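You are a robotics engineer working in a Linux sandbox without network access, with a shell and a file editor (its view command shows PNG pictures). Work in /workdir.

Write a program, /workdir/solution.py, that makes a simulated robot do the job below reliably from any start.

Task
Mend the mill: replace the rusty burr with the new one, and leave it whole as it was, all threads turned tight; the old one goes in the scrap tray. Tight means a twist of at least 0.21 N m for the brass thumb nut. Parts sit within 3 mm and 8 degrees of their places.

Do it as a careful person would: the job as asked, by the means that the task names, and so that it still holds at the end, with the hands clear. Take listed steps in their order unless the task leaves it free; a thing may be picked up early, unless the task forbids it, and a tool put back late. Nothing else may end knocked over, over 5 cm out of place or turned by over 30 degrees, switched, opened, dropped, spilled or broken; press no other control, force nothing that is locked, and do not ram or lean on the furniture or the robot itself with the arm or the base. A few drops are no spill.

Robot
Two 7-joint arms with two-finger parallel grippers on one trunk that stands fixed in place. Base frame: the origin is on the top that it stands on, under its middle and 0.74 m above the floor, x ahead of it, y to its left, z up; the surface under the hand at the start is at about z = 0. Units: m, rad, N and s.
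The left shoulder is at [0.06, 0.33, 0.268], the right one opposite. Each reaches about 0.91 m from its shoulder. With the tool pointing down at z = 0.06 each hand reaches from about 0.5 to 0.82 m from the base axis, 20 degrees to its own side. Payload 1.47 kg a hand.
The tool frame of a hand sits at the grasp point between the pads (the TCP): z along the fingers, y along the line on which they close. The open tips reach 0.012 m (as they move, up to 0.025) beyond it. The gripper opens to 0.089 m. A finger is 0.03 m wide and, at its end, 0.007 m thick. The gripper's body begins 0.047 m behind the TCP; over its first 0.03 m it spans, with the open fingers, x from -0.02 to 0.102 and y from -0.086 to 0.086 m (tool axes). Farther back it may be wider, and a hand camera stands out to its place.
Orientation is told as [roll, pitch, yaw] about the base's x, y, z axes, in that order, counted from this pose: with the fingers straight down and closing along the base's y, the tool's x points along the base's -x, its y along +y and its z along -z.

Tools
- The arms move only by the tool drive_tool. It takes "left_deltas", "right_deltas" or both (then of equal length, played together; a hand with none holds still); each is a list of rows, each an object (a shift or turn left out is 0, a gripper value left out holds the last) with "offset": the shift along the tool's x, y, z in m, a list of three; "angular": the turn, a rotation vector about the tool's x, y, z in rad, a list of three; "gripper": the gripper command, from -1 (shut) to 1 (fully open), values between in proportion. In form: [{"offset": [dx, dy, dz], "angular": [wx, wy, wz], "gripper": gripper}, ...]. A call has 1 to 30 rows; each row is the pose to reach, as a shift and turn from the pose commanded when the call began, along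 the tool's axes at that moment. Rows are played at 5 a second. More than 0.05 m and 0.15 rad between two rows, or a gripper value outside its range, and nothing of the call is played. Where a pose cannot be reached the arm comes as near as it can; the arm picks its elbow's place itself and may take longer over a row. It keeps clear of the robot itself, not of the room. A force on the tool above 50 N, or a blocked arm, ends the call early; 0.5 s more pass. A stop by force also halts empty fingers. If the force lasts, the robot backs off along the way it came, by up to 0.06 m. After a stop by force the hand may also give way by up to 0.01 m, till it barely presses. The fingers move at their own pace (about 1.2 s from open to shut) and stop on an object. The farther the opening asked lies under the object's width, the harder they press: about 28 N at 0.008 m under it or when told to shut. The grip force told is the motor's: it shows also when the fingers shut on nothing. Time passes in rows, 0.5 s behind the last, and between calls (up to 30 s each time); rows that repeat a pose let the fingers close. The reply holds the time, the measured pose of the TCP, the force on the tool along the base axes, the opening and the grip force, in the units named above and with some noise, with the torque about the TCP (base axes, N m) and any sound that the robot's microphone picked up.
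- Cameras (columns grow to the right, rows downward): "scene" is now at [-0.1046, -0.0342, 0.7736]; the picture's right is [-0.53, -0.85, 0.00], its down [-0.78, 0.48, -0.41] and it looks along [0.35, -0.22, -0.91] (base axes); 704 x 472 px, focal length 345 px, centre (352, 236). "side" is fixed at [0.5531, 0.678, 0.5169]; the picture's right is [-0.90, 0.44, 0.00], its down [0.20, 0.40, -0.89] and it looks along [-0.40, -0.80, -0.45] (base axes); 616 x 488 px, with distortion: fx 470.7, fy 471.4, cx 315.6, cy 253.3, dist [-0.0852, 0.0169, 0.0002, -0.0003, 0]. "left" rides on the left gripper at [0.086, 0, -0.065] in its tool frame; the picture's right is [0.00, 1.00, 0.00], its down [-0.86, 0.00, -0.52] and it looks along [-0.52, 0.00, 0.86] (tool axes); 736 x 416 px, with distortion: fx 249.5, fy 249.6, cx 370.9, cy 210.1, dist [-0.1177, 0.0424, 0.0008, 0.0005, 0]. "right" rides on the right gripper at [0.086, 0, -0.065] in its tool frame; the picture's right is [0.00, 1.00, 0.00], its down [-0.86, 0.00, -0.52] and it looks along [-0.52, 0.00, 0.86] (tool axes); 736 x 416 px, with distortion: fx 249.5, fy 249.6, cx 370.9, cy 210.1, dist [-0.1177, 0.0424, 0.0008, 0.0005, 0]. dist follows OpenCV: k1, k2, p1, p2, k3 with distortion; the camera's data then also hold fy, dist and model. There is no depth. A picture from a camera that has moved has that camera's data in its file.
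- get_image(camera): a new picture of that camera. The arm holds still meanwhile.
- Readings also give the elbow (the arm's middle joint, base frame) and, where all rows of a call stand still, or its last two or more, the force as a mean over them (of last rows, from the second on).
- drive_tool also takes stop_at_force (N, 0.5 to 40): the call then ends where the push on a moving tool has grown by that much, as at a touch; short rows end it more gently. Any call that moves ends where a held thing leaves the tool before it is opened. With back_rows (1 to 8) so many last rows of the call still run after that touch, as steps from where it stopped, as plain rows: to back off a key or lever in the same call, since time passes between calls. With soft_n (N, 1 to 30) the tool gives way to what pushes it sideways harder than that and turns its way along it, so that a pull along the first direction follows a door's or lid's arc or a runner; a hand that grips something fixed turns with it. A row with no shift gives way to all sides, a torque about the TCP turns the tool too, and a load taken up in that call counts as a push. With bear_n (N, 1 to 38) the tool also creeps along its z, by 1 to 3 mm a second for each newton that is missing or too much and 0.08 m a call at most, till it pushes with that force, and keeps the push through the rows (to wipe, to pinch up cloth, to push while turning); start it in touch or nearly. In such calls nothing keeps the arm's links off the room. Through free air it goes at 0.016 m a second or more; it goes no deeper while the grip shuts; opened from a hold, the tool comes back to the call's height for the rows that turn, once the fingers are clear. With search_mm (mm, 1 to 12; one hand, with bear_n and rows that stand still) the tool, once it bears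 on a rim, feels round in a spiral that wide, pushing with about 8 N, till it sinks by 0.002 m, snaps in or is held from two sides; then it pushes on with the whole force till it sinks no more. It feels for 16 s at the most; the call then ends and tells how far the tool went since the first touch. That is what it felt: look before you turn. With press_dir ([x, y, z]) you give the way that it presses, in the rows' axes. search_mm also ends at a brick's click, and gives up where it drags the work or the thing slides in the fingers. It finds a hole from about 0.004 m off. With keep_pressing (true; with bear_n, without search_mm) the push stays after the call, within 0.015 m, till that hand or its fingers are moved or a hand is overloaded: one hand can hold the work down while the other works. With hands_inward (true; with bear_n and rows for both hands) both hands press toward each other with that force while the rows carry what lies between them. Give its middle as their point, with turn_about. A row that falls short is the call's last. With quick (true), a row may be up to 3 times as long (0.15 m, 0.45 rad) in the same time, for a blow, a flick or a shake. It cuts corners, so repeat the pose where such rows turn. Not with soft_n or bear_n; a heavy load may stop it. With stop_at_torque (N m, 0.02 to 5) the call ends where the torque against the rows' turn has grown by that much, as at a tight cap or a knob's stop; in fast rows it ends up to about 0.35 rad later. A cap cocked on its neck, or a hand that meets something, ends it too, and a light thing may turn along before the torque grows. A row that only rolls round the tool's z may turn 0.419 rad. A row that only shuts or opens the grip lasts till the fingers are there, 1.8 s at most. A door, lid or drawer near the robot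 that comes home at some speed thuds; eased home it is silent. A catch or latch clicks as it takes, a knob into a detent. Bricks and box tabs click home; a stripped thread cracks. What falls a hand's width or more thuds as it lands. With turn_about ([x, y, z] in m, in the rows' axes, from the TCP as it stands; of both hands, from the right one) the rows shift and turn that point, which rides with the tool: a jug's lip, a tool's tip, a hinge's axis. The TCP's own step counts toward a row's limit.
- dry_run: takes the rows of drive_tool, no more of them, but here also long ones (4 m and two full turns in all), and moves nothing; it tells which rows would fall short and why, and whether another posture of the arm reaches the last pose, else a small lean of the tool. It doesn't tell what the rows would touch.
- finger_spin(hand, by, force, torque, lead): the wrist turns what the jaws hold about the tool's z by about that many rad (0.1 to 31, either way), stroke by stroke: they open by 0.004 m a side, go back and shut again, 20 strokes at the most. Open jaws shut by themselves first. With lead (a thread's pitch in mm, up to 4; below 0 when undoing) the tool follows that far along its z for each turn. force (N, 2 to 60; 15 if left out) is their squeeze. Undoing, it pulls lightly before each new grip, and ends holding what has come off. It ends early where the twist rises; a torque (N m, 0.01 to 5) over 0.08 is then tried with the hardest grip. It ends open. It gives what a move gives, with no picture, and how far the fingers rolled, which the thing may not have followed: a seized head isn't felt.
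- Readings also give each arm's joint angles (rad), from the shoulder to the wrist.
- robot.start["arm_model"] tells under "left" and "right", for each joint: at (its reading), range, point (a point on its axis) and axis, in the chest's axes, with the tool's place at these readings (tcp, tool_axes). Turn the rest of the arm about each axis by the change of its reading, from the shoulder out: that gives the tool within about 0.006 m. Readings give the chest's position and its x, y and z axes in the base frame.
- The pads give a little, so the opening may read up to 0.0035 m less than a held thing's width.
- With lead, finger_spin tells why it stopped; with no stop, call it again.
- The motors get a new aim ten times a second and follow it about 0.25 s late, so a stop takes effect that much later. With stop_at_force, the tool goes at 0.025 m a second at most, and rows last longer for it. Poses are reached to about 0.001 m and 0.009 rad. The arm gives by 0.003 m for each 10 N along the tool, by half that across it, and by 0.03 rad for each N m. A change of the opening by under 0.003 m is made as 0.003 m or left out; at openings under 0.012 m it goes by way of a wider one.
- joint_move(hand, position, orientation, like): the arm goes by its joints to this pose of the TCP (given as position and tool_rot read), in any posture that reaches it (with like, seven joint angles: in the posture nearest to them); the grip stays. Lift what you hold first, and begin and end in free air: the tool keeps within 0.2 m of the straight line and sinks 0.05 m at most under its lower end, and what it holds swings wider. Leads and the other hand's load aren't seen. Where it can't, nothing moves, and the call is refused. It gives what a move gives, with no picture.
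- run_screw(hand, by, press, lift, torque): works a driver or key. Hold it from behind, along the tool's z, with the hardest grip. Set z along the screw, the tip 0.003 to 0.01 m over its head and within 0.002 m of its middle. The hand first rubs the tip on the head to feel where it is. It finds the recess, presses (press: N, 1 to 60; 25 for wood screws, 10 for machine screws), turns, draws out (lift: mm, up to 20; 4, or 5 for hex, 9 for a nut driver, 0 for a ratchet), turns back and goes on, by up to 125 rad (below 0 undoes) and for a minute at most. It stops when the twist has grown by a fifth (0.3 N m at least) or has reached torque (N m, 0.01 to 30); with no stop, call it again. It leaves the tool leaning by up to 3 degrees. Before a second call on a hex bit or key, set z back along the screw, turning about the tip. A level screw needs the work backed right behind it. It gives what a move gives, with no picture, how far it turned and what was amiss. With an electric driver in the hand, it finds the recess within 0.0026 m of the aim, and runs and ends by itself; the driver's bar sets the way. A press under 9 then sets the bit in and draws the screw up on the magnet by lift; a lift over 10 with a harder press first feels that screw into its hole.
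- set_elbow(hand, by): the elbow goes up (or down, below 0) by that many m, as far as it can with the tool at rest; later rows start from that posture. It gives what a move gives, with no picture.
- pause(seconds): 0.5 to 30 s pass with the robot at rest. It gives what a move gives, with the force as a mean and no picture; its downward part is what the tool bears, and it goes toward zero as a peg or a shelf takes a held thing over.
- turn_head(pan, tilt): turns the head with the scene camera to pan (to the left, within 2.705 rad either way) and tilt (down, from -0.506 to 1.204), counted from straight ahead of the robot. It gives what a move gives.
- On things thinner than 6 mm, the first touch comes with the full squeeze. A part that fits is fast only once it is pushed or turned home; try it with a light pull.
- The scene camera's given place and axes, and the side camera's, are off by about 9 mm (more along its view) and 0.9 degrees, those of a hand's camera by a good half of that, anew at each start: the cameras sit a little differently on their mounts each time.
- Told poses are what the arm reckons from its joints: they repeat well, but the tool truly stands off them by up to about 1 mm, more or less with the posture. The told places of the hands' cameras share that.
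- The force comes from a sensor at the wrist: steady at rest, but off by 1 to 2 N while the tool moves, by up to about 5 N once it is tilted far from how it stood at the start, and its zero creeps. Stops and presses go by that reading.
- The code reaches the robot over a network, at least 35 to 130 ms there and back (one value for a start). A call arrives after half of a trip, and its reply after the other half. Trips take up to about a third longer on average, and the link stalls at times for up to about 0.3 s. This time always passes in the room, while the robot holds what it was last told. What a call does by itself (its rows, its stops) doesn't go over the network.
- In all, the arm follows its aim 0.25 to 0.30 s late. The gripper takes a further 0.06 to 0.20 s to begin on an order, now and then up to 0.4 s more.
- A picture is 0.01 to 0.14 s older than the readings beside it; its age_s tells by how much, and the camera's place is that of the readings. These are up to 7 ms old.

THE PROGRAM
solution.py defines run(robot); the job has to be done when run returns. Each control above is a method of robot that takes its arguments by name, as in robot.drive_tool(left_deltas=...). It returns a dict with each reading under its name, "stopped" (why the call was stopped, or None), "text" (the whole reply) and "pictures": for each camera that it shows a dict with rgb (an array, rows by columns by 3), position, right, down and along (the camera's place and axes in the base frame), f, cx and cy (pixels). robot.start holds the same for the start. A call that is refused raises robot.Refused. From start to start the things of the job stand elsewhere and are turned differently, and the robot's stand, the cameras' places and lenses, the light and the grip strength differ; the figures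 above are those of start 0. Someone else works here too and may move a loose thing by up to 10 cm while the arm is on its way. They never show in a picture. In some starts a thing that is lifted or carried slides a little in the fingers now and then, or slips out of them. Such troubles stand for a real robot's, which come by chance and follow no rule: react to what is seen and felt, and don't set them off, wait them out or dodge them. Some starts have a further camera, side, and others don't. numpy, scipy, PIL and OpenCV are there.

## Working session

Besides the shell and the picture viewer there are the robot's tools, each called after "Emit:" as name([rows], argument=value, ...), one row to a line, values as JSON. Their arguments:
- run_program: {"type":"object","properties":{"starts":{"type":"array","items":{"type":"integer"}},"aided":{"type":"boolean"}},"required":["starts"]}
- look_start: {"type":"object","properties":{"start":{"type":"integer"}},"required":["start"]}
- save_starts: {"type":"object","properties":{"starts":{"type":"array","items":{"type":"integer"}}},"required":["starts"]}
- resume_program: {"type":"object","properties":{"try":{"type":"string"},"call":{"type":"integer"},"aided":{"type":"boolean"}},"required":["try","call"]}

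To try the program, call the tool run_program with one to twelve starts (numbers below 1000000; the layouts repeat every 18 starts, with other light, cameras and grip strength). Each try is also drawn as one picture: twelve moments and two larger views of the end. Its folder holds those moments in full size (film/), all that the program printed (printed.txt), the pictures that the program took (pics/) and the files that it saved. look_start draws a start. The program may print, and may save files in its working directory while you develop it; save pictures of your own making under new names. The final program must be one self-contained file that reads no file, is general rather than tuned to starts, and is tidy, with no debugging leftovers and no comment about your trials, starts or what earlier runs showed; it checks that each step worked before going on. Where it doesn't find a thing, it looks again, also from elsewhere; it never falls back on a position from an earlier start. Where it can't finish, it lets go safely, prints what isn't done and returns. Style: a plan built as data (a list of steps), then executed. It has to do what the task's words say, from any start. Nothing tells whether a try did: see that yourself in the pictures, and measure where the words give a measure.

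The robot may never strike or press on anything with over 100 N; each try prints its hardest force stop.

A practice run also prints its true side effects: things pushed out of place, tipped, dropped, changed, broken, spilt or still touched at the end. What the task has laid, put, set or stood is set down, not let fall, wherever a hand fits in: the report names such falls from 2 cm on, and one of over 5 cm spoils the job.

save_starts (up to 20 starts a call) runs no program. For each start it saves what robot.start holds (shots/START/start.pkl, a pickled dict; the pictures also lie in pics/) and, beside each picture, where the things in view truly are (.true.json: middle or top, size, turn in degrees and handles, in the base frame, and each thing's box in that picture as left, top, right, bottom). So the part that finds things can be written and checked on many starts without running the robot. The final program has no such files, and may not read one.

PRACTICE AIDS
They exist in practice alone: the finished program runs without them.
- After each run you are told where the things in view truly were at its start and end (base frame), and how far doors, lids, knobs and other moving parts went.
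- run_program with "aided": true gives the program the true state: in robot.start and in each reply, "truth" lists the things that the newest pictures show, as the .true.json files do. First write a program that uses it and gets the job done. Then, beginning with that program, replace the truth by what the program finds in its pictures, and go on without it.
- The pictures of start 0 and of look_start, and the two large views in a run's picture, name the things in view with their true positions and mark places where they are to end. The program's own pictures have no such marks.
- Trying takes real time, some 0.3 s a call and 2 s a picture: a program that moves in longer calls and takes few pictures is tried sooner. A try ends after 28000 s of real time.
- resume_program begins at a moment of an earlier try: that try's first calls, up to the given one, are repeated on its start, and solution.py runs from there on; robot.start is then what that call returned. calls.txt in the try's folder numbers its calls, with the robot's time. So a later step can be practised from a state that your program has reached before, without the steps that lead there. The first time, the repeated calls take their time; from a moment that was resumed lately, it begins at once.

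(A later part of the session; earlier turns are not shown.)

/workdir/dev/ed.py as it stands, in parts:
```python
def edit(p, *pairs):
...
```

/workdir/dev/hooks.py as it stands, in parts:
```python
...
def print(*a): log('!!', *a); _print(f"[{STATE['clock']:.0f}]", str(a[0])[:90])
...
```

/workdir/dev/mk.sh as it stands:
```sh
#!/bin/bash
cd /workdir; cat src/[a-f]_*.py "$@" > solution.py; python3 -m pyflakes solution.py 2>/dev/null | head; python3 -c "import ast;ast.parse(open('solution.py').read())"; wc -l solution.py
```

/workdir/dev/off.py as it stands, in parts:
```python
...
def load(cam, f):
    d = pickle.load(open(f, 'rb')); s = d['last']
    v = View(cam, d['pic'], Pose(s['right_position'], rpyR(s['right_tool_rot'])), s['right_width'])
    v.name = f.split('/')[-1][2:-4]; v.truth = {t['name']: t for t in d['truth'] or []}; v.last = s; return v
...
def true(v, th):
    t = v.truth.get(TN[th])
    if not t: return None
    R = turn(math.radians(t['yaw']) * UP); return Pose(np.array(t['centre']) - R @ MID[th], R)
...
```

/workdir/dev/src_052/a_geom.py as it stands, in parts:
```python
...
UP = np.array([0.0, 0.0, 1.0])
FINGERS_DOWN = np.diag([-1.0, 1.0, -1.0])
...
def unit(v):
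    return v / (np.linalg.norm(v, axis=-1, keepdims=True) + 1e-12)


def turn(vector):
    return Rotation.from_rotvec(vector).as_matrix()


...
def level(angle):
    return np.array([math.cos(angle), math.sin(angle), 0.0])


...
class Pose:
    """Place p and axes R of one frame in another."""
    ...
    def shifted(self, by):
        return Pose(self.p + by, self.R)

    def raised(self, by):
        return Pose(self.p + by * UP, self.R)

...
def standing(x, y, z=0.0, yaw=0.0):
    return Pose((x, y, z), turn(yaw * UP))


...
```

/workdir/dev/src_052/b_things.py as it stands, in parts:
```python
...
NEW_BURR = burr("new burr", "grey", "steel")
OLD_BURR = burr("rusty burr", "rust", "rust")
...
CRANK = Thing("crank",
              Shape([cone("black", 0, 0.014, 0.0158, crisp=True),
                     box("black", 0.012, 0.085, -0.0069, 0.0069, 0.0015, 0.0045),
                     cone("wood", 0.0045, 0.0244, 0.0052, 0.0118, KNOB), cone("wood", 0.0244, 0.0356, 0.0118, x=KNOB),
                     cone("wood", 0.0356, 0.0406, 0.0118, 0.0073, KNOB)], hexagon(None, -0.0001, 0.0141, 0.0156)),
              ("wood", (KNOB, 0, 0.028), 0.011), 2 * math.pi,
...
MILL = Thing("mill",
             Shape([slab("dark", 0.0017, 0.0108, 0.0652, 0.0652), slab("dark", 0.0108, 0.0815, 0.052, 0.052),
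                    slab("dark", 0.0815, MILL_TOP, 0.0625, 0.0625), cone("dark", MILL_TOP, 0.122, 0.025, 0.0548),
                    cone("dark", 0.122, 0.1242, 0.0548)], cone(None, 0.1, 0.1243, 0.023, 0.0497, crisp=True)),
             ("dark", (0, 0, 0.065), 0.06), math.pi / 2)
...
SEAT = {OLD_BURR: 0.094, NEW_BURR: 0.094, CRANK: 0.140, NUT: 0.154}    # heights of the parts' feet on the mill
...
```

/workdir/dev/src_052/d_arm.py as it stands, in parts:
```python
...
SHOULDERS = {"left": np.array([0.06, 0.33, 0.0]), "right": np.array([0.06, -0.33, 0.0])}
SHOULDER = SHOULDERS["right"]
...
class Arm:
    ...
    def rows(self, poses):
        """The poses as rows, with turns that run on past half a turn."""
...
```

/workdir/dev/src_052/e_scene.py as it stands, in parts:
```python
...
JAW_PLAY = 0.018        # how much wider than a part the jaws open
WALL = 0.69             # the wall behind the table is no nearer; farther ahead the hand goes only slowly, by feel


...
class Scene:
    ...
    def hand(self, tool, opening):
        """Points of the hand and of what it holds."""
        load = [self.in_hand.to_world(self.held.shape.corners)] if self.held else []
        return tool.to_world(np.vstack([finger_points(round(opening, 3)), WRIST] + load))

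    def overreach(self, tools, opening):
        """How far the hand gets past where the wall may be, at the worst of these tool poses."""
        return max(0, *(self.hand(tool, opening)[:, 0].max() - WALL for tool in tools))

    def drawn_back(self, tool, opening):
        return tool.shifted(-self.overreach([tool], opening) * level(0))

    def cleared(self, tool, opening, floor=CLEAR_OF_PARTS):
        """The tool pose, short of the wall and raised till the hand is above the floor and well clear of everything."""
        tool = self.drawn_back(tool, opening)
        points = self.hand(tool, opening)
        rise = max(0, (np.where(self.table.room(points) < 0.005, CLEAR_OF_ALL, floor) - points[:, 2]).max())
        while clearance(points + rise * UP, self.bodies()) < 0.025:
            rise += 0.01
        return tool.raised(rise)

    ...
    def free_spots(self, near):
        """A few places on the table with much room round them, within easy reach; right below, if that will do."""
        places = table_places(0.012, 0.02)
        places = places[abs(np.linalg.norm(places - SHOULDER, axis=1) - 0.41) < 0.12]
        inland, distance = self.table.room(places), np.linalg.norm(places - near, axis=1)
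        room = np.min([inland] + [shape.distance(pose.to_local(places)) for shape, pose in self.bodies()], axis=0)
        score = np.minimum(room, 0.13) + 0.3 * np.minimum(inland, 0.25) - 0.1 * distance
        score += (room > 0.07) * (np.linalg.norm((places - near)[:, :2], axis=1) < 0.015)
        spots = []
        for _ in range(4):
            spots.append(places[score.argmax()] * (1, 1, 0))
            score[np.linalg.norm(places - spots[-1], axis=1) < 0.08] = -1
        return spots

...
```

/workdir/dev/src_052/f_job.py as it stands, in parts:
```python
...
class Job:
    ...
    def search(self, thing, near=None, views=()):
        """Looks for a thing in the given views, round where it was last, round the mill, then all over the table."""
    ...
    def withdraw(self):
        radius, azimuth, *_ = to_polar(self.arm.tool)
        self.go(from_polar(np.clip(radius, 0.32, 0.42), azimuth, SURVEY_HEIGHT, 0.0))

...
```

```bash
cd /workdir && cat src/b_things.py; grep -n "class Table" -A75 src/c_view.py; grep -n "def table_places" -A8 src/*.py
```

```text
# ------------------------------------------------------------------ the things of the job

@dataclass(eq=False)
class Grip:
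    middle: tuple
    width: float
    bite: float             # how far the fingertips reach past its middle
    across: tuple = None    # the line on which the fingers must close, if it matters
    cost: float = 0.0       # above 0 for a grip that is only a makeshift
    slack: float = 0.004    # how much narrower it may turn out to be


@dataclass(eq=False)
class Thing:
    name: str
    shape: Shape
    mark: tuple             # colour, middle and radius of the patch by which it is spotted
    period: float           # the turn after which it looks the same; 0 if it always does
    grips: tuple = ()
    lying: float = 0.0      # its tilt when it lies on its side

    @property
    def pivot(self):
        return self.grips[0].middle if self.grips else self.shape.middle

    def body(self, pose):
        return [(self.shape, pose)]


def burr(name, colour, mark):
    shape = Shape([cone(colour, 0.0007, 0.027, 0.0211, 0.0115), cone(colour, 0.027, 0.0463, 0.0115, crisp=True),
                   hexagon(colour, 0.0463, 0.0572, 0.0151)], cone(None, 0, 0.0573, 0.0041, crisp=True))
    grips = Grip((0, 0, 0.040), 0.023, 0.009), Grip((0, 0, 0.029), 0.0565, 0.006, (0, 0, 1), 0.5)
    return Thing(name, shape, (mark, (0, 0, 0.02), 0.015), math.pi / 3, grips, 1.77)


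NEW_BURR = burr("new burr", "grey", "steel")
OLD_BURR = burr("rusty burr", "rust", "rust")
NUT = Thing("thumb nut",
            Shape([cone("brass", 0, 0.005, 0.009), cone("brass", 0.005, 0.016, 0.015),
                   cone("brass", 0.016, 0.017, 0.015, 0.014, crisp=True)],
                  cone(None, -0.0001, 0.0171, 0.004, crisp=True)),
            ("brass", (0, 0, 0.01), 0.012), 0,
            (Grip((0, 0, 0.011), 0.030, 0.009), Grip((0, 0, 0.0085), 0.017, 0.011, (0, 0, 1), 0.5)), math.pi / 2)
KNOB = 0.0798
CRANK = Thing("crank",
              Shape([cone("black", 0, 0.014, 0.0158, crisp=True),
                     box("black", 0.012, 0.085, -0.0069, 0.0069, 0.0015, 0.0045),
                     cone("wood", 0.0045, 0.0244, 0.0052, 0.0118, KNOB), cone("wood", 0.0244, 0.0356, 0.0118, x=KNOB),
                     cone("wood", 0.0356, 0.0406, 0.0118, 0.0073, KNOB)], hexagon(None, -0.0001, 0.0141, 0.0156)),
              ("wood", (KNOB, 0, 0.028), 0.011), 2 * math.pi,
              (Grip((0, 0, 0.007), 0.033, 0.005, (0, 1, 0)), Grip((KNOB, 0, 0.028), 0.023, 0.011, (1, 0, 0)),
               Grip((KNOB, 0, 0.028), 0.023, 0.011, (0, 1, 0), 1.5), Grip((0, 0, 0.007), 0.014, 0.011, (0, 0, 1), 0.5)),
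              math.pi / 2)
MILL_TOP, SPINDLE_TOP = 0.0847, 0.165
MILL = Thing("mill",
             Shape([slab("dark", 0.0017, 0.0108, 0.0652, 0.0652), slab("dark", 0.0108, 0.0815, 0.052, 0.052),
                    slab("dark", 0.0815, MILL_TOP, 0.0625, 0.0625), cone("dark", MILL_TOP, 0.122, 0.025, 0.0548),
                    cone("dark", 0.122, 0.1242, 0.0548)], cone(None, 0.1, 0.1243, 0.023, 0.0497, crisp=True)),
             ("dark", (0, 0, 0.065), 0.06), math.pi / 2)
SPINDLE = Shape([cone("dark", 0.094, SPINDLE_TOP, 0.004)])
TRAY = Thing("scrap tray",
             Shape([basin("red", 0, 0.0248, 0.059, 0.049)], basin(None, 0.004, 0.0249, 0.0583, 0.0483)),
             ("red", (0, 0, 0.012), 0.075), math.pi)
TRAY_FLOOR = 0.004
TRAY_RIM = np.vstack([grid(np.linspace(-0.055, 0.055, 23), (-0.048, 0.048), [0.025]),
                      grid((-0.058, 0.058), np.linspace(-0.045, 0.045, 19), [0.025])])
SEAT = {OLD_BURR: 0.094, NEW_BURR: 0.094, CRANK: 0.140, NUT: 0.154}    # heights of the parts' feet on the mill
PITCH = 0.00125
UPRIGHT = 0.15          # a thing tilted less than this stands
OVERTURNED = 2.3        # and one tilted more than this is upside down


def tip_reach(opening):
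    return float(np.interp(opening, (0, 0.02, 0.04, 0.06, 0.089), (0.0244, 0.0254, 0.0242, 0.0212, 0.0124)))


def finger_boxes(opening):
    """The fingers and their links in the tool frame."""
    tip, inner = tip_reach(opening), opening / 2
    pieces = ((0, 0.007, 0, 0.018), (0, 0.010, 0.018, 0.042), (0, 0.018, 0.040, 0.055), (-0.01, 0.042, 0.055, 0.085))
    return [box(None, -0.016, 0.016, *sorted((side * (inner + a), side * (inner + b))), tip - far, tip - near)
            for a, b, near, far in pieces for side in (-1, 1)]


PALM = box(None, -0.02, 0.104, -0.045, 0.045, -0.11, -0.047)
WRIST = np.vstack([lattice(solid, 0.02) for solid in (PALM, box(None, -0.047, 0.047, -0.065, 0.065, -0.15, -0.077),
                                                      box(None, -0.055, 0.055, -0.055, 0.055, -0.29, -0.15))])


@lru_cache
def finger_points(opening):
    boxes = finger_boxes(opening)
    return np.vstack([lattice(solid, 0.006 if k < 4 else 0.012) for k, solid in enumerate(boxes)])
336:class Table:
337-    """How much bare table there is round each point, leaving aside the things of the job."""
338-    STEP = 0.01
339-    AXES = np.arange(-0.2, 0.95, STEP), np.arange(-1.05, 0.7, STEP)
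340-    CELLS = grid(*AXES, [0])
341-
342-    def __init__(self, views=(), bodies=()):
343-        self.votes, self.seen = np.zeros(len(self.CELLS)), np.full(len(self.CELLS), 0.1)
344-        self.learn(views, bodies)
345-
346-    def learn(self, views, bodies):
347-        for view in views:
348-            pixels = view.project(self.CELLS)
349-            shown = view.read(view.clear(), pixels) * view.shows(self.CELLS, bodies)
350-            self.votes += shown * view.read(cv2.blur(view.colours["table"], (3, 3)), pixels)
351-            self.seen += shown
352-        for shape, pose in bodies:
353-            beneath = shape.distance(pose.to_local(self.CELLS)) < 0.03
354-            self.votes[beneath] = self.seen[beneath] = 10
355-        bare = ndimage.median_filter((self.votes / self.seen).reshape([len(axis) for axis in self.AXES]), 3) > 0.6
356-        bare = ndimage.binary_opening(bare, iterations=3)
357-        self.rooms = (ndimage.distance_transform_edt(bare) - ndimage.distance_transform_edt(~bare)) * self.STEP
358-
359-    def room(self, points):
360-        """The distance to the nearest other thing or edge; negative within them."""
361-        index = [(np.asarray(points)[..., i] - axis[0]) / self.STEP for i, axis in enumerate(self.AXES)]
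362-        return ndimage.map_coordinates(self.rooms, np.reshape(index, (2, -1)), order=1, mode="nearest")
src/c_view.py:224:def table_places(z, step):
src/c_view.py-225-    return grid(np.arange(-0.15, 0.88, step), np.arange(-0.98, 0.6, step), [z])
src/c_view.py-226-
src/c_view.py-227-
src/c_view.py-228-def sightings(views, thing, places, others, count, doubt=0.0):
src/c_view.py-229-    """Those of the places where the views best show the thing's mark amid other colours."""
src/c_view.py-230-    colour, _, radius = thing.mark
src/c_view.py-231-    total, seen = np.zeros(len(places)), np.zeros(len(places))
src/c_view.py-232-    for view in views:
```

```bash
cd /workdir && cat src/a_geom.py; python3 - <<'EOF'
import glob, json
seen = {}
for f in sorted(glob.glob('shots/*/pics/*scene*.true.json')):
    n = int(f.split('/')[1].replace('start', '')) if f.split('/')[1].replace('start', '').isdigit() else None
    d = json.load(open(f))
    things = d if isinstance(d, list) else d.get('things')
    print(n, [(t['name'][:6], [round(x, 2) for x in (t.get('centre') or t.get('middle') or t.get('top'))[:2]]) for t in things if t['name'] in ('coffee mill', 'new burr', 'scrap tray', 'leaflet')])
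EOF
```

```text
"""Mends the coffee mill: thumb nut and crank off, rusty burr into the scrap tray, new burr in, all back on and tight.

The right arm does the work. It finds and measures the things with its hand camera, by fitting their known shapes to
the pictures. PLAN, at the end of the file, lists the steps; each checks its result and is taken up again if it fails.
"""
import itertools
import math
from dataclasses import dataclass
from functools import cached_property, lru_cache

import cv2
import numpy as np
from scipy import ndimage, optimize
from scipy.spatial.transform import Rotation

# ------------------------------------------------------------------ poses

UP = np.array([0.0, 0.0, 1.0])
FINGERS_DOWN = np.diag([-1.0, 1.0, -1.0])


def wrap(angle, period=2 * math.pi):
    return (angle + period / 2) % period - period / 2


def unit(v):
    return v / (np.linalg.norm(v, axis=-1, keepdims=True) + 1e-12)


def turn(vector):
    return Rotation.from_rotvec(vector).as_matrix()


def rotvec(matrix):
    return Rotation.from_matrix(matrix).as_rotvec()


def between(a, b):
    """The least turn that takes direction a to direction b."""
    return unit(np.cross(a, b)) * math.acos(np.clip(a @ b, -1, 1))


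def bearing(v):
    return math.atan2(v[1], v[0])


def level(angle):
    return np.array([math.cos(angle), math.sin(angle), 0.0])


def gap(a, b):
    """Distance of two points in plan."""
    return math.hypot(a[0] - b[0], a[1] - b[1])


def grid(*axes):
    return np.stack(np.meshgrid(*axes, indexing="ij"), -1).reshape(-1, len(axes))


def ramp(x, zero, one):
    return np.clip((x - zero) / (one - zero), 0, 1)


def cheapest(entries, count=None):
    return sorted(entries, key=lambda entry: entry[0])[:count]


class Pose:
    """Place p and axes R of one frame in another."""

    def __init__(self, p=(0, 0, 0), R=None):
        self.p = np.array(p, float)
        self.R = np.eye(3) if R is None else R

    def __matmul__(self, other):
        return Pose(self.to_world(other.p), self.R @ other.R)

    def inverse(self):
        return Pose(-self.R.T @ self.p, self.R.T)

    def to_world(self, points):
        return np.asarray(points) @ self.R.T + self.p

    def to_local(self, points):
        return (np.asarray(points) - self.p) @ self.R

    def shifted(self, by):
        return Pose(self.p + by, self.R)

    def raised(self, by):
        return Pose(self.p + by * UP, self.R)

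    def at_height(self, z):
        return self.raised(z - self.p[2])

    def advanced(self, by):
        return Pose(self.p + by * self.R[:, 2], self.R)

    def turned(self, vector, about=None):
        about, R = self.p if about is None else about, turn(vector)
        return Pose(about + R @ (self.p - about), R @ self.R)

    @property
    def yaw(self):
        return bearing(self.R[:, 0])

    @property
    def tilt(self):
        return math.acos(np.clip(self.R[2, 2], -1, 1))


def apart(a, b):
    """The distance and the angle between two poses."""
    return np.linalg.norm(a.p - b.p), np.linalg.norm(rotvec(a.R.T @ b.R))


def standing(x, y, z=0.0, yaw=0.0):
    return Pose((x, y, z), turn(yaw * UP))


# ------------------------------------------------------------------ shapes

class Solid:
    """A convex body between two level polygons that are alike but for their size."""

    def __init__(self, colour, low, high, smooth=False, crisp=False):
        self.colour, self.smooth, self.crisp = colour, smooth, crisp
        self.corners = np.vstack([low, high])
        sides = unit(np.cross(np.roll(low, -1, 0) - low, high - low))
        self.normals = np.vstack([sides, -UP, UP])
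        self.offsets = (self.normals * np.vstack([low, low[0], high[0]])).sum(1)

    def distance(self, points):
        return (points @ self.normals.T - self.offsets).max(-1)

    def crossing(self, points, ways, grown):
        """From where to where each ray runs inside the body."""
        speed = ways @ self.normals.T
        at = (self.offsets + grown - points @ self.normals.T) / np.where(abs(speed) < 1e-9, 1e-9, speed)
        return np.where(speed < 0, at, -1).max(1), np.where(speed >= 0, at, 1).min(1)

    def edges(self, eye):
        """Both ends of each outline or crisp edge, as seen from eye."""
        n = len(self.corners) // 2
        k, following = np.arange(n), np.roll(np.arange(n), -1)
        faces = self.normals @ eye > self.offsets
        first, second = np.concatenate([k, k + n, k]), np.concatenate([following, following + n, k + n])
        sides = faces[:n]
        shows = np.concatenate([sides != faces[n], (sides != faces[n + 1]) | self.crisp,
                                (sides != np.roll(sides, 1)) | (self.crisp and not self.smooth)])
        return self.corners[np.array([first[shows], second[shows]])]

    def filling(self, step):
        """Points spread through the body."""
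        low, high = self.corners.min(0), self.corners.max(0)
        counts = np.maximum(1, np.round((high - low) / step))
        points = grid(*(a + (np.arange(n) + 0.5) / n * (b - a) for a, b, n in zip(low, high, counts)))
        return points[self.distance(points) < -0.001]


def ring(radius, z, count, x=0.0, phase=0.0):
    return np.array([radius * level(2 * math.pi * (k + phase) / count) + (x, 0, z) for k in range(count)])


def cone(colour, z0, z1, r0, r1=None, x=0.0, crisp=False):
    r1 = r1 or r0
    count = 48 if r1 > 0.03 else 24 if max(r0, r1) > 0.008 else 12
    mean = 1 + (math.pi / count) ** 2 / 2
    return Solid(colour, ring(r0 * mean, z0, count, x), ring(r1 * mean, z1, count, x), True, crisp)


def hexagon(colour, z0, z1, flats):
    return Solid(colour, *(ring(flats / math.sqrt(3), z, 6, phase=0.5) for z in (z0, z1)), crisp=True)


def box(colour, x0, x1, y0, y1, z0, z1):
    return Solid(colour, *(np.array([(x0, y0, z), (x1, y0, z), (x1, y1, z), (x0, y1, z)]) for z in (z0, z1)))


def slab(colour, z0, z1, half_x, half_y):
    return box(colour, -half_x, half_x, -half_y, half_y, z0, z1)


def basin(colour, z0, z1, half_x, half_y, flare=0.0015, radius=0.01):
    """A slab with round corners that narrows toward its foot."""
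    corner = ring(radius, 0, 12, phase=0.5)
    return Solid(colour, *(corner + np.sign(corner) * (half_x - inset, half_y - inset, 0) + z * UP
                           for z, inset in ((z0, radius + flare), (z1, radius))), smooth=True)


def lattice(solid, step):
    """Points all through a box, its corners included."""
    return grid(*(np.linspace(a, b, 2 + int((b - a) / step)) for a, b in zip(solid.corners[0], solid.corners[6])))


class Shape:
    """Convex solids, less one hollow."""

    def __init__(self, solids, hollow=None):
        self.solids, self.hollow = solids, hollow
        self.corners = np.vstack([s.corners for s in solids + [hollow] if s])
        self.middle = (self.corners.min(0) + self.corners.max(0)) / 2
        self.radius = np.linalg.norm(self.corners - self.middle, axis=1).max()
        grain = min(self.radius / 4, 0.0045 if self.radius < 0.07 else 0.02)
        self.filling = {}
        for solid in solids:
            self.filling.setdefault(solid.colour, []).extend(solid.filling(grain))

    def distance(self, points):
        d = np.min([s.distance(points) for s in self.solids], axis=0)
        return np.maximum(d, -self.hollow.distance(points)) if self.hollow else d

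    def hides(self, points, eye):
        """Whether the shape lies between each point and eye."""
        ways, skin = unit(eye - points), 0.00015
        free = self.hollow.crossing(points, ways, skin) if self.hollow else (1, -1)
        hidden = np.zeros(len(points), bool)
        for solid in self.solids:
            enter, leave = solid.crossing(points, ways, -skin)
            enter = np.maximum(enter, 0)
            hidden |= (leave > enter) & ((enter < free[0]) | (leave > free[1]))
        return hidden

    def contour(self, eye, step):
        """Points and directions of the edges that show from eye."""
        first, second = np.concatenate([s.edges(eye) for s in self.solids + [self.hollow] if s], axis=1)
        lengths = np.linalg.norm(second - first, axis=1)
        totals = np.cumsum(lengths)
        run = np.arange(step / 2, totals[-1], step)
        k = np.searchsorted(totals, run)
        tangents = unit(second - first)[k]
        points = second[k] - (totals[k] - run)[:, None] * tangents
        keep = (abs(self.distance(points)) < 0.0002) & ~self.hides(points, eye)
        return points[keep], tangents[keep]


def clearance(points, bodies):
    """The least distance of the points from the table and from each (shape, pose), as far as that is small."""
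    least = points[:, 2].min()
    for shape, pose in bodies:
        local = pose.to_local(points)
        near = local[np.linalg.norm(local - shape.middle, axis=1) < shape.radius + 0.04]
        least = min(least, shape.distance(near).min()) if len(near) else least
    return least
0 [('coffee', [0.2, -0.07]), ('new bu', [0.27, -0.23]), ('leafle', [0.53, 0.1]), ('scrap ', [0.24, -0.49])]
1 [('coffee', [0.29, 0.07]), ('new bu', [0.42, -0.06]), ('scrap ', [0.34, -0.24]), ('leafle', [0.53, 0.31])]
10 [('coffee', [0.22, -0.15]), ('new bu', [0.3, -0.4]), ('scrap ', [0.4, -0.27]), ('leafle', [0.62, 0.12])]
11 [('coffee', [0.22, 0.08]), ('new bu', [0.14, -0.19]), ('scrap ', [0.35, -0.1]), ('leafle', [0.56, 0.38])]
12 [('coffee', [0.25, 0.07]), ('new bu', [0.39, 0.09]), ('scrap ', [0.34, -0.14])]
13 [('coffee', [0.21, -0.03]), ('new bu', [0.17, -0.25]), ('leafle', [0.48, 0.21]), ('scrap ', [0.24, -0.49])]
14 [('coffee', [0.21, -0.08]), ('new bu', [0.09, -0.19]), ('leafle', [0.49, 0.19])]
15 [('coffee', [0.23, 0.06]), ('new bu', [0.39, 0.19]), ('scrap ', [0.29, -0.19])]
16 [('coffee', [0.38, -0.21]), ('new bu', [0.33, -0.34]), ('scrap ', [0.29, -0.44])]
17 [('coffee', [0.22, 0.08]), ('new bu', [0.41, 0.05]), ('scrap ', [0.34, -0.14]), ('leafle', [0.51, 0.47])]
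2 [('coffee', [0.38, -0.27]), ('new bu', [0.25, -0.29]), ('leafle', [0.59, 0.06]), ('scrap ', [0.34, -0.49])]
3 [('coffee', [0.19, 0.02]), ('new bu', [0.31, -0.01]), ('scrap ', [0.34, -0.18])]
4 [('coffee', [0.14, -0.15]), ('new bu', [0.36, -0.37]), ('scrap ', [0.31, -0.47]), ('leafle', [0.53, 0.17])]
5 [('coffee', [0.31, -0.21]), ('new bu', [0.26, -0.41]), ('leafle', [0.58, -0.03]), ('scrap ', [0.29, -0.54])]
6 [('coffee', [0.32, -0.2]), ('new bu', [0.4, -0.4]), ('leafle', [0.6, 0.01]), ('scrap ', [0.26, -0.45])]
7 [('coffee', [0.31, -0.1]), ('new bu', [0.37, -0.34]), ('scrap ', [0.34, -0.49]), ('leafle', [0.59, 0.16])]
8 [('coffee', [0.12, -0.13]), ('new bu', [0.25, -0.26]), ('scrap ', [0.24, -0.39])]
9 [('coffee', [0.22, -0.24]), ('new bu', [0.18, -0.44]), ('scrap ', [0.33, -0.44]), ('leafle', [0.49, 0.1])]
```

```bash
cd /workdir && cat runs/052_start369/printed.txt; cat runs/052_start366/printed.txt; grep -l "did not get where" runs/04[2-9]*/printed.txt runs/05*/printed.txt; python3 - <<'EOF'
import sys; sys.path.insert(0,'dev')
from ed import edit
edit('e_scene.py',
 ("WALL = 0.69             # the wall behind the table is no nearer; farther ahead the hand goes only slowly, by feel\n",
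  "WALL = 0.69             # the wall behind the table is no nearer; farther ahead the hand goes only slowly, by feel\n"
  "BERTH = 0.16            # how far the hand keeps from the left shoulder, in plan\n"),
 ("""    def drawn_back(self, tool, opening):
        return tool.shifted(-self.overreach([tool], opening) * level(0))
""",
  """    def drawn_back(self, tool, opening):
        \"\"\"The tool pose, shifted till the hand is short of the wall and of the left shoulder.\"\"\"
        away = (self.hand(tool, opening) - SHOULDERS["left"]) * (1, 1, 0)
        nearest = away[np.linalg.norm(away, axis=1).argmin()]
        tool = tool.shifted(max(0, BERTH - np.linalg.norm(nearest)) * unit(nearest))
        return tool.shifted(-self.overreach([tool], opening) * level(0))
"""),
 ('''        """The tool pose, short of the wall and raised till the hand is above the floor and well clear of everything."""''',
  '''        """The tool pose, drawn back and raised till the hand is above the floor and well clear of everything."""'''),
 ("""        places = places[abs(np.linalg.norm(places - SHOULDER, axis=1) - 0.41) < 0.12]
""",
  """        places = places[abs(np.linalg.norm(places - SHOULDER, axis=1) - 0.41) < 0.12]
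        places = places[np.linalg.norm(places - SHOULDERS["left"], axis=1) > BERTH + 0.19]
"""))
EOF
cat > dev/e16.py <<'EOF'


def run(robot):
    job = Job(robot); sc = job.scene; arm = job.arm
    mill = standing(0.198, -0.071, 0, math.radians(-46))
    sc.where = {MILL: mill, OLD_BURR: mill.raised(SEAT[OLD_BURR]), CRANK: standing(0.216, 0.177, 0, math.radians(-26)),
                NEW_BURR: standing(0.274, -0.233)}
    sc.table.rooms[:] = 0.2
    print('nearest now', np.linalg.norm((sc.hand(arm.aim, arm.opening) - SHOULDERS['left'])[:, :2], axis=1).min())
    job.withdraw(); print('withdrawn', arm.tool.p)
    # where does the arm meet the other one?
    for az in (-1.5, -1.0, -0.6):
        for spin in (0, 1.2, -1.2):
            out = []
            for z in (0.03, 0.1, 0.16, 0.22, 0.3, 0.38):
                R = turn((az + spin) * UP) @ FINGERS_DOWN
                poses = [Pose(SHOULDERS['left'] + r * level(az) + z * UP, R) for r in np.arange(0.34, 0.1, -0.01)]
                t = robot.dry_run(right_deltas=arm.rows(poses))['text']
                import re
                m = re.search(r'\(row (\d+): ([^;]*)', t)
                if m:
                    k = int(m.group(1)) - 1
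                    out.append(f"{np.linalg.norm((sc.hand(poses[k], 0.05) - SHOULDERS['left'])[:, :2], axis=1).min():.3f}{'o' if 'other arm' in m.group(2) else '?'}")
                else:
                    out.append('ok' if 'every row' in t else t[:60])
            print(az, spin, out)
EOF
dev/mk.sh dev/e16.py
```

```text
setback: the part slipped in the fingers
setback: the part slipped in the fingers
setback: the right hand did not get where it should
setback: the part slipped in the fingers
The thumb nut bears 0.34 N m.
The mill is mended.
setback: the crank is not in its place
The thumb nut bears 0.35 N m.
The mill is mended.
runs/043_start321/printed.txt
runs/052_start360/printed.txt
runs/052_start369/printed.txt
1715 solution.py
```

Emit:
resume_program(try="052_start360", call=101)

```text
start 360: the program ran to its end; ended at 216 s after 55 calls; force stops 0; side effects: none; picture: runs/054_start360/film.png
truly, at the start (base frame, m): coffee mill middle [0.198, -0.071, 0.083], turned -47.0 degrees; new burr middle [0.274, -0.233, 0.029], turned -103.0 degrees; mill crank middle [0.225, -0.099, 0.161], turned -47.0 degrees; brass thumb nut middle [0.198, -0.071, 0.162], turned -47.0 degrees; rusty burr middle [0.198, -0.071, 0.123], turned -47.0 degrees; scrap top [0.24, -0.49, 0.004], turned -90.0 degrees; leaflet middle [0.533, 0.096, 0.133], turned -97.0 degrees; scrap tray middle [0.24, -0.49, 0.013], turned -90.0 degrees
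truly, at the end (base frame, m): coffee mill middle [0.198, -0.071, 0.083], turned -46.0 degrees; new burr middle [0.274, -0.233, 0.029], turned -103.0 degrees; mill crank middle [0.25, 0.16, 0.021], turned -26.0 degrees; brass thumb nut middle [0.391, -0.34, 0.009], turned -161.0 degrees; rusty burr middle [0.198, -0.071, 0.123], turned -46.0 degrees; scrap top [0.24, -0.49, 0.004], turned -90.0 degrees
nearest now 0.08676663097638394
withdrawn [0.1756 0.0755 0.3802]
-1.5 0 ['0.236?', '0.067o', '0.136o', '0.136o', '0.116o', '0.037o']
-1.5 1.2 ['0.263?', '0.263?', '0.104o', '0.124o', '0.095o', '0.066o']
-1.5 -1.2 ['0.095o', '0.104o', '0.114o', '0.124o', '0.114o', '0.075o']
-1.0 0 ['0.067?', '0.057?', '0.116o', '0.106o', '0.047o', 'ok']
-1.0 1.2 ['0.075o', '0.075o', '0.085o', '0.085o', '0.066o', 'ok']
-1.0 -1.2 ['0.075o', '0.095o', '0.085o', '0.114o', '0.075o', 'ok']
-0.6 0 ['0.067?', '0.067o', '0.086o', '0.077o', 'ok', 'ok']
-0.6 1.2 ['0.066?', '0.056?', '0.066o', '0.066o', '0.038o', 'ok']
-0.6 -1.2 ['0.066?', '0.056o', '0.056o', '0.085o', '0.047o', 'ok']
```

View /workdir/runs/052_start369/film.png

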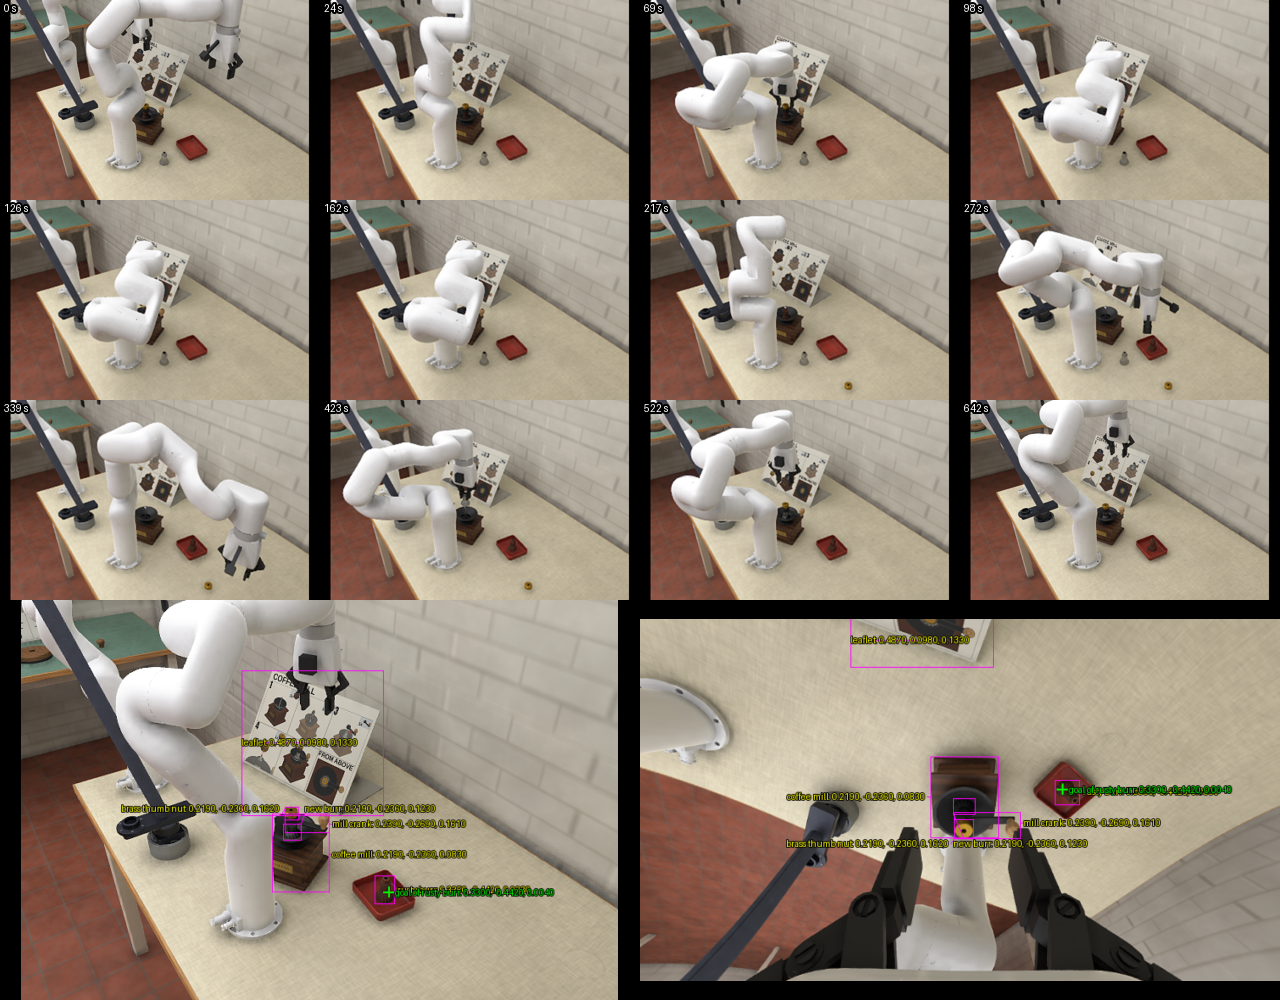

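```bash
cd /workdir && ls runs/052_start369 runs/052_start369/pics | head -80 | tr '\n' ' '; awk '{printf "%s:%s:%s ", $1, $2, substr($4,1,3)}' runs/052_start369/calls.txt | fold -w 200
```

```text
runs/052_start369: calls.txt film film.png pics printed.txt solution.py  runs/052_start369/pics: 000_left.json 000_left.png 000_right.json 000_right.png 000_scene.json 000_scene.png 000_side.json 000_side.png 009_right.json 009_right.png 013_right.json 013_right.png 016_right.json 016_right.png 020_right.json 020_right.png 023_right.json 023_right.png 025_right.json 025_right.png 031_right.json 031_right.png 033_right.json 033_right.png 102_right.json 102_right.png 109_right.json 109_right.png 113_right.json 113_right.png 116_right.json 116_right.png 120_right.json 120_right.png 127_right.json 127_right.png 131_right.json 131_right.png 134_right.json 134_right.png 139_right.json 139_right.png 140_right.json 140_right.png 147_right.json 147_right.png 151_right.json 151_right.png 154_right.json 154_right.png 163_right.json 163_right.png 167_right.json 167_right.png 170_right.json 170_right.png 174_right.json 174_right.png 177_right.json 177_right.png 181_right.json 181_right.png 188_right.json 188_right.png 192_right.json 192_right.png 194_right.json 194_right.png 204_right.json 204_right.png 207_right.json 1:4.9:dri 2:5.8:dri 3:10.8:dri 4:12.0:joi 5:12.1:dry 6:14.3:dri 7:14.4:get 8:14.5:dry 9:16.9:dri 10:17.0:get 11:17.1:dry 12:21.4:dri 13:21.5:get 14:24.2:dri 15:28.5:dri 16:28.6:get 17:32.6:dri 18:32.7
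:get 19:37.0:dri 20:37.1:get 21:55.9:dry 22:57.3:dri 23:61.8:dri 24:61.9:get 25:66.0:dri 26:66.1:get 27:68.8:dri 28:70.3:dri 29:72.0:dri 30:73.7:dri 31:76.0:dri 32:76.9:dri 33:78.1:dri 34:80.8:dri 35:
84.0:dri 36:85.7:dri 37:87.2:dri 38:90.7:dri 39:91.5:dri 40:93.0:dri 41:98.0:dri 42:99.7:dri 43:101.4:dri 44:104.8:dri 45:105.7:dri 46:106.9:dri 47:111.6:dri 48:113.2:dri 49:114.9:dri 50:118.4:dri 51:
119.2:dri 52:120.7:dri 53:124.1:dri 54:125.8:dri 55:127.5:dri 56:130.9:dri 57:131.8:dri 58:133.0:dri 59:136.5:dri 60:138.2:dri 61:139.7:dri 62:143.1:dri 63:144.0:dri 64:145.4:dri 65:149.3:dri 66:150.9
:dri 67:152.6:dri 68:156.1:dri 69:156.9:dri 70:158.4:dri 71:162.3:dri 72:164.0:dri 73:165.6:dri 74:169.1:dri 75:170.0:dri 76:171.4:dri 77:177.5:dri 78:179.1:dri 79:180.6:dri 80:180.7:get 81:181.5:dry 
82:186.5:dri 83:189.3:dri 84:190.6:dri 85:192.8:dri 86:193.0:get 87:193.3:dry 88:194.8:dri 89:198.8:dri 90:199.1:get 91:203.2:dri 92:203.3:get 93:206.0:dri 94:207.4:dri 95:209.7:dri 96:209.8:get 97:21
0.5:dry 98:213.7:dri 99:216.5:dri 100:217.8:dri 101:219.6:dri 102:219.7:get 103:220.3:dry 104:221.6:dri 105:226.1:dri 106:226.2:get 107:230.3:dri 108:230.6:get 109:233.2:dri 110:234.7:dri 111:238.7:dr
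i 112:241.9:dri 113:242.0:get 114:242.3:get 115:242.8:dry 116:244.1:dri 117:246.8:dri 118:248.1:dri 119:249.9:dri 120:250.0:get 121:250.4:dry 122:251.3:dri 123:253.3:dri 124:253.5:get 125:257.7:dri 12
6:257.8:get 127:260.4:dri 128:261.9:dri 129:263.9:dri 130:264.4:dri 131:265.2:dri 132:266.9:dri 133:267.0:dry 134:269.7:dri 135:269.8:get 136:269.9:dry 137:272.0:dri 138:272.1:get 139:272.2:dry 140:27
4.3:dri 141:274.4:get 142:279.7:dry 143:281.0:dri 144:283.4:dri 145:283.6:get 146:288.0:dri 147:288.2:get 148:290.8:dri 149:292.3:dri 150:294.1:dri 151:294.3:get 152:295.1:dry 153:299.6:dri 154:302.5:
dri 155:304.6:dri 156:306.4:dri 157:306.5:get 158:307.0:dry 159:307.8:dri 160:309.3:dri 161:309.4:get 162:313.6:dri 163:313.8:get 164:316.4:dri 165:317.9:dri 166:320.0:dri 167:321.4:dri 168:322.3:dri 
169:324.0:dri 170:324.1:dry 171:327.5:dri 172:327.6:get 173:327.8:dry 174:331.0:dri 175:331.1:get 176:331.3:dry 177:334.7:dri 178:334.8:get 179:338.9:dry 180:341.3:dri 181:341.4:get 182:341.6:dry 183:
344.9:dri 184:344.9:get 185:345.1:dry 186:348.4:dri 187:348.5:get 188:354.0:dry 189:355.1:dri 190:361.2:dri 191:362.4:dri 192:362.9:dry 193:363.1:dry 194:364.4:dri 195:369.1:dri 196:369.2:get 197:373.
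4:dri 198:373.5:get 199:376.2:dri 200:378.2:dri 201:380.0:dri 202:380.1:get 203:380.8:dry 204:382.6:dri 205:383.5:dri 206:385.1:dri 207:385.2:dry 208:387.3:dri 209:387.4:get 210:387.6:dry 211:390.8:dr
i 212:390.9:get 213:391.1:dry 214:394.3:dri 215:394.4:get 216:401.2:dry 217:402.5:dri 218:405.8:dri 219:405.9:get 220:410.1:dri 221:410.2:get 222:412.9:dri 223:414.4:dri 224:416.4:dri 225:422.8:dri 22
6:422.9:get 227:424.4:dri 228:431.2:dri 229:432.4:dri 230:434.7:dri 231:435.8:dri 232:435.9:get 233:436.6:dry 234:437.6:dri 235:442.1:dri 236:442.2:get 237:446.5:dri 238:446.6:get 239:449.3:dri 240:45
0.6:dri 241:452.4:dri 242:455.8:dri 243:455.9:get 244:457.2:dri 245:460.2:dri 246:465.6:dri 247:466.8:dri 248:470.4:dri 249:471.9:dri 250:474.0:dri 251:474.1:get 252:474.6:dry 253:476.0:dri 254:480.2:
dri 255:480.3:get 256:484.5:dri 257:484.6:get 258:487.3:dri 259:488.8:dri 260:490.6:dri 261:495.6:dri 262:495.7:get 263:496.8:dri 264:498.9:dri 265:500.5:dri 266:505.2:dri 267:510.0:dri 268:511.7:dri 
269:513.4:dri 270:515.4:dri 271:515.8:dry 272:516.6:dri 273:521.7:dri 274:521.8:get 275:526.1:dri 276:526.2:get 277:528.9:dri 278:530.4:dri 279:531.6:dri 280:533.7:dri 281:534.5:dri 282:536.0:dri 283:
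540.2:dri 284:541.9:dri 285:545.5:dri 286:546.3:dri 287:547.8:dri 288:552.4:dri 289:554.1:dri 290:557.6:dri 291:558.4:dri 292:559.9:dri 293:564.4:dri 294:566.5:dri 295:570.1:dri 296:570.9:dri 297:572.
4:dri 298:579.4:dri 299:583.3:dri 300:584.8:dri 301:588.4:dri 302:589.3:dri 303:590.7:dri 304:598.6:dri 305:602.4:dri 306:603.7:dri 307:607.2:dri 308:608.0:dri 309:609.5:dri 310:617.3:dri 311:621.3:dr
i 312:622.6:dri 313:625.3:dri 314:626.1:dri 315:627.6:dri 316:628.4:dri 317:629.3:dri 318:630.1:dri 319:631.0:dri 320:631.8:dri 321:632.7:dri 322:633.6:dri 323:634.4:dri 324:636.0:dri 325:637.0:dri 32
6:639.1:dri 327:639.2:get 328:639.6:get 329:641.9:dri 
```

```bash
cd /workdir && awk 'length>120' src/*.py; dev/mk.sh && cp solution.py dev/final_055.py && rm -rf dev/src_055 && cp -r src dev/src_055
```

```text
1689 solution.py
```

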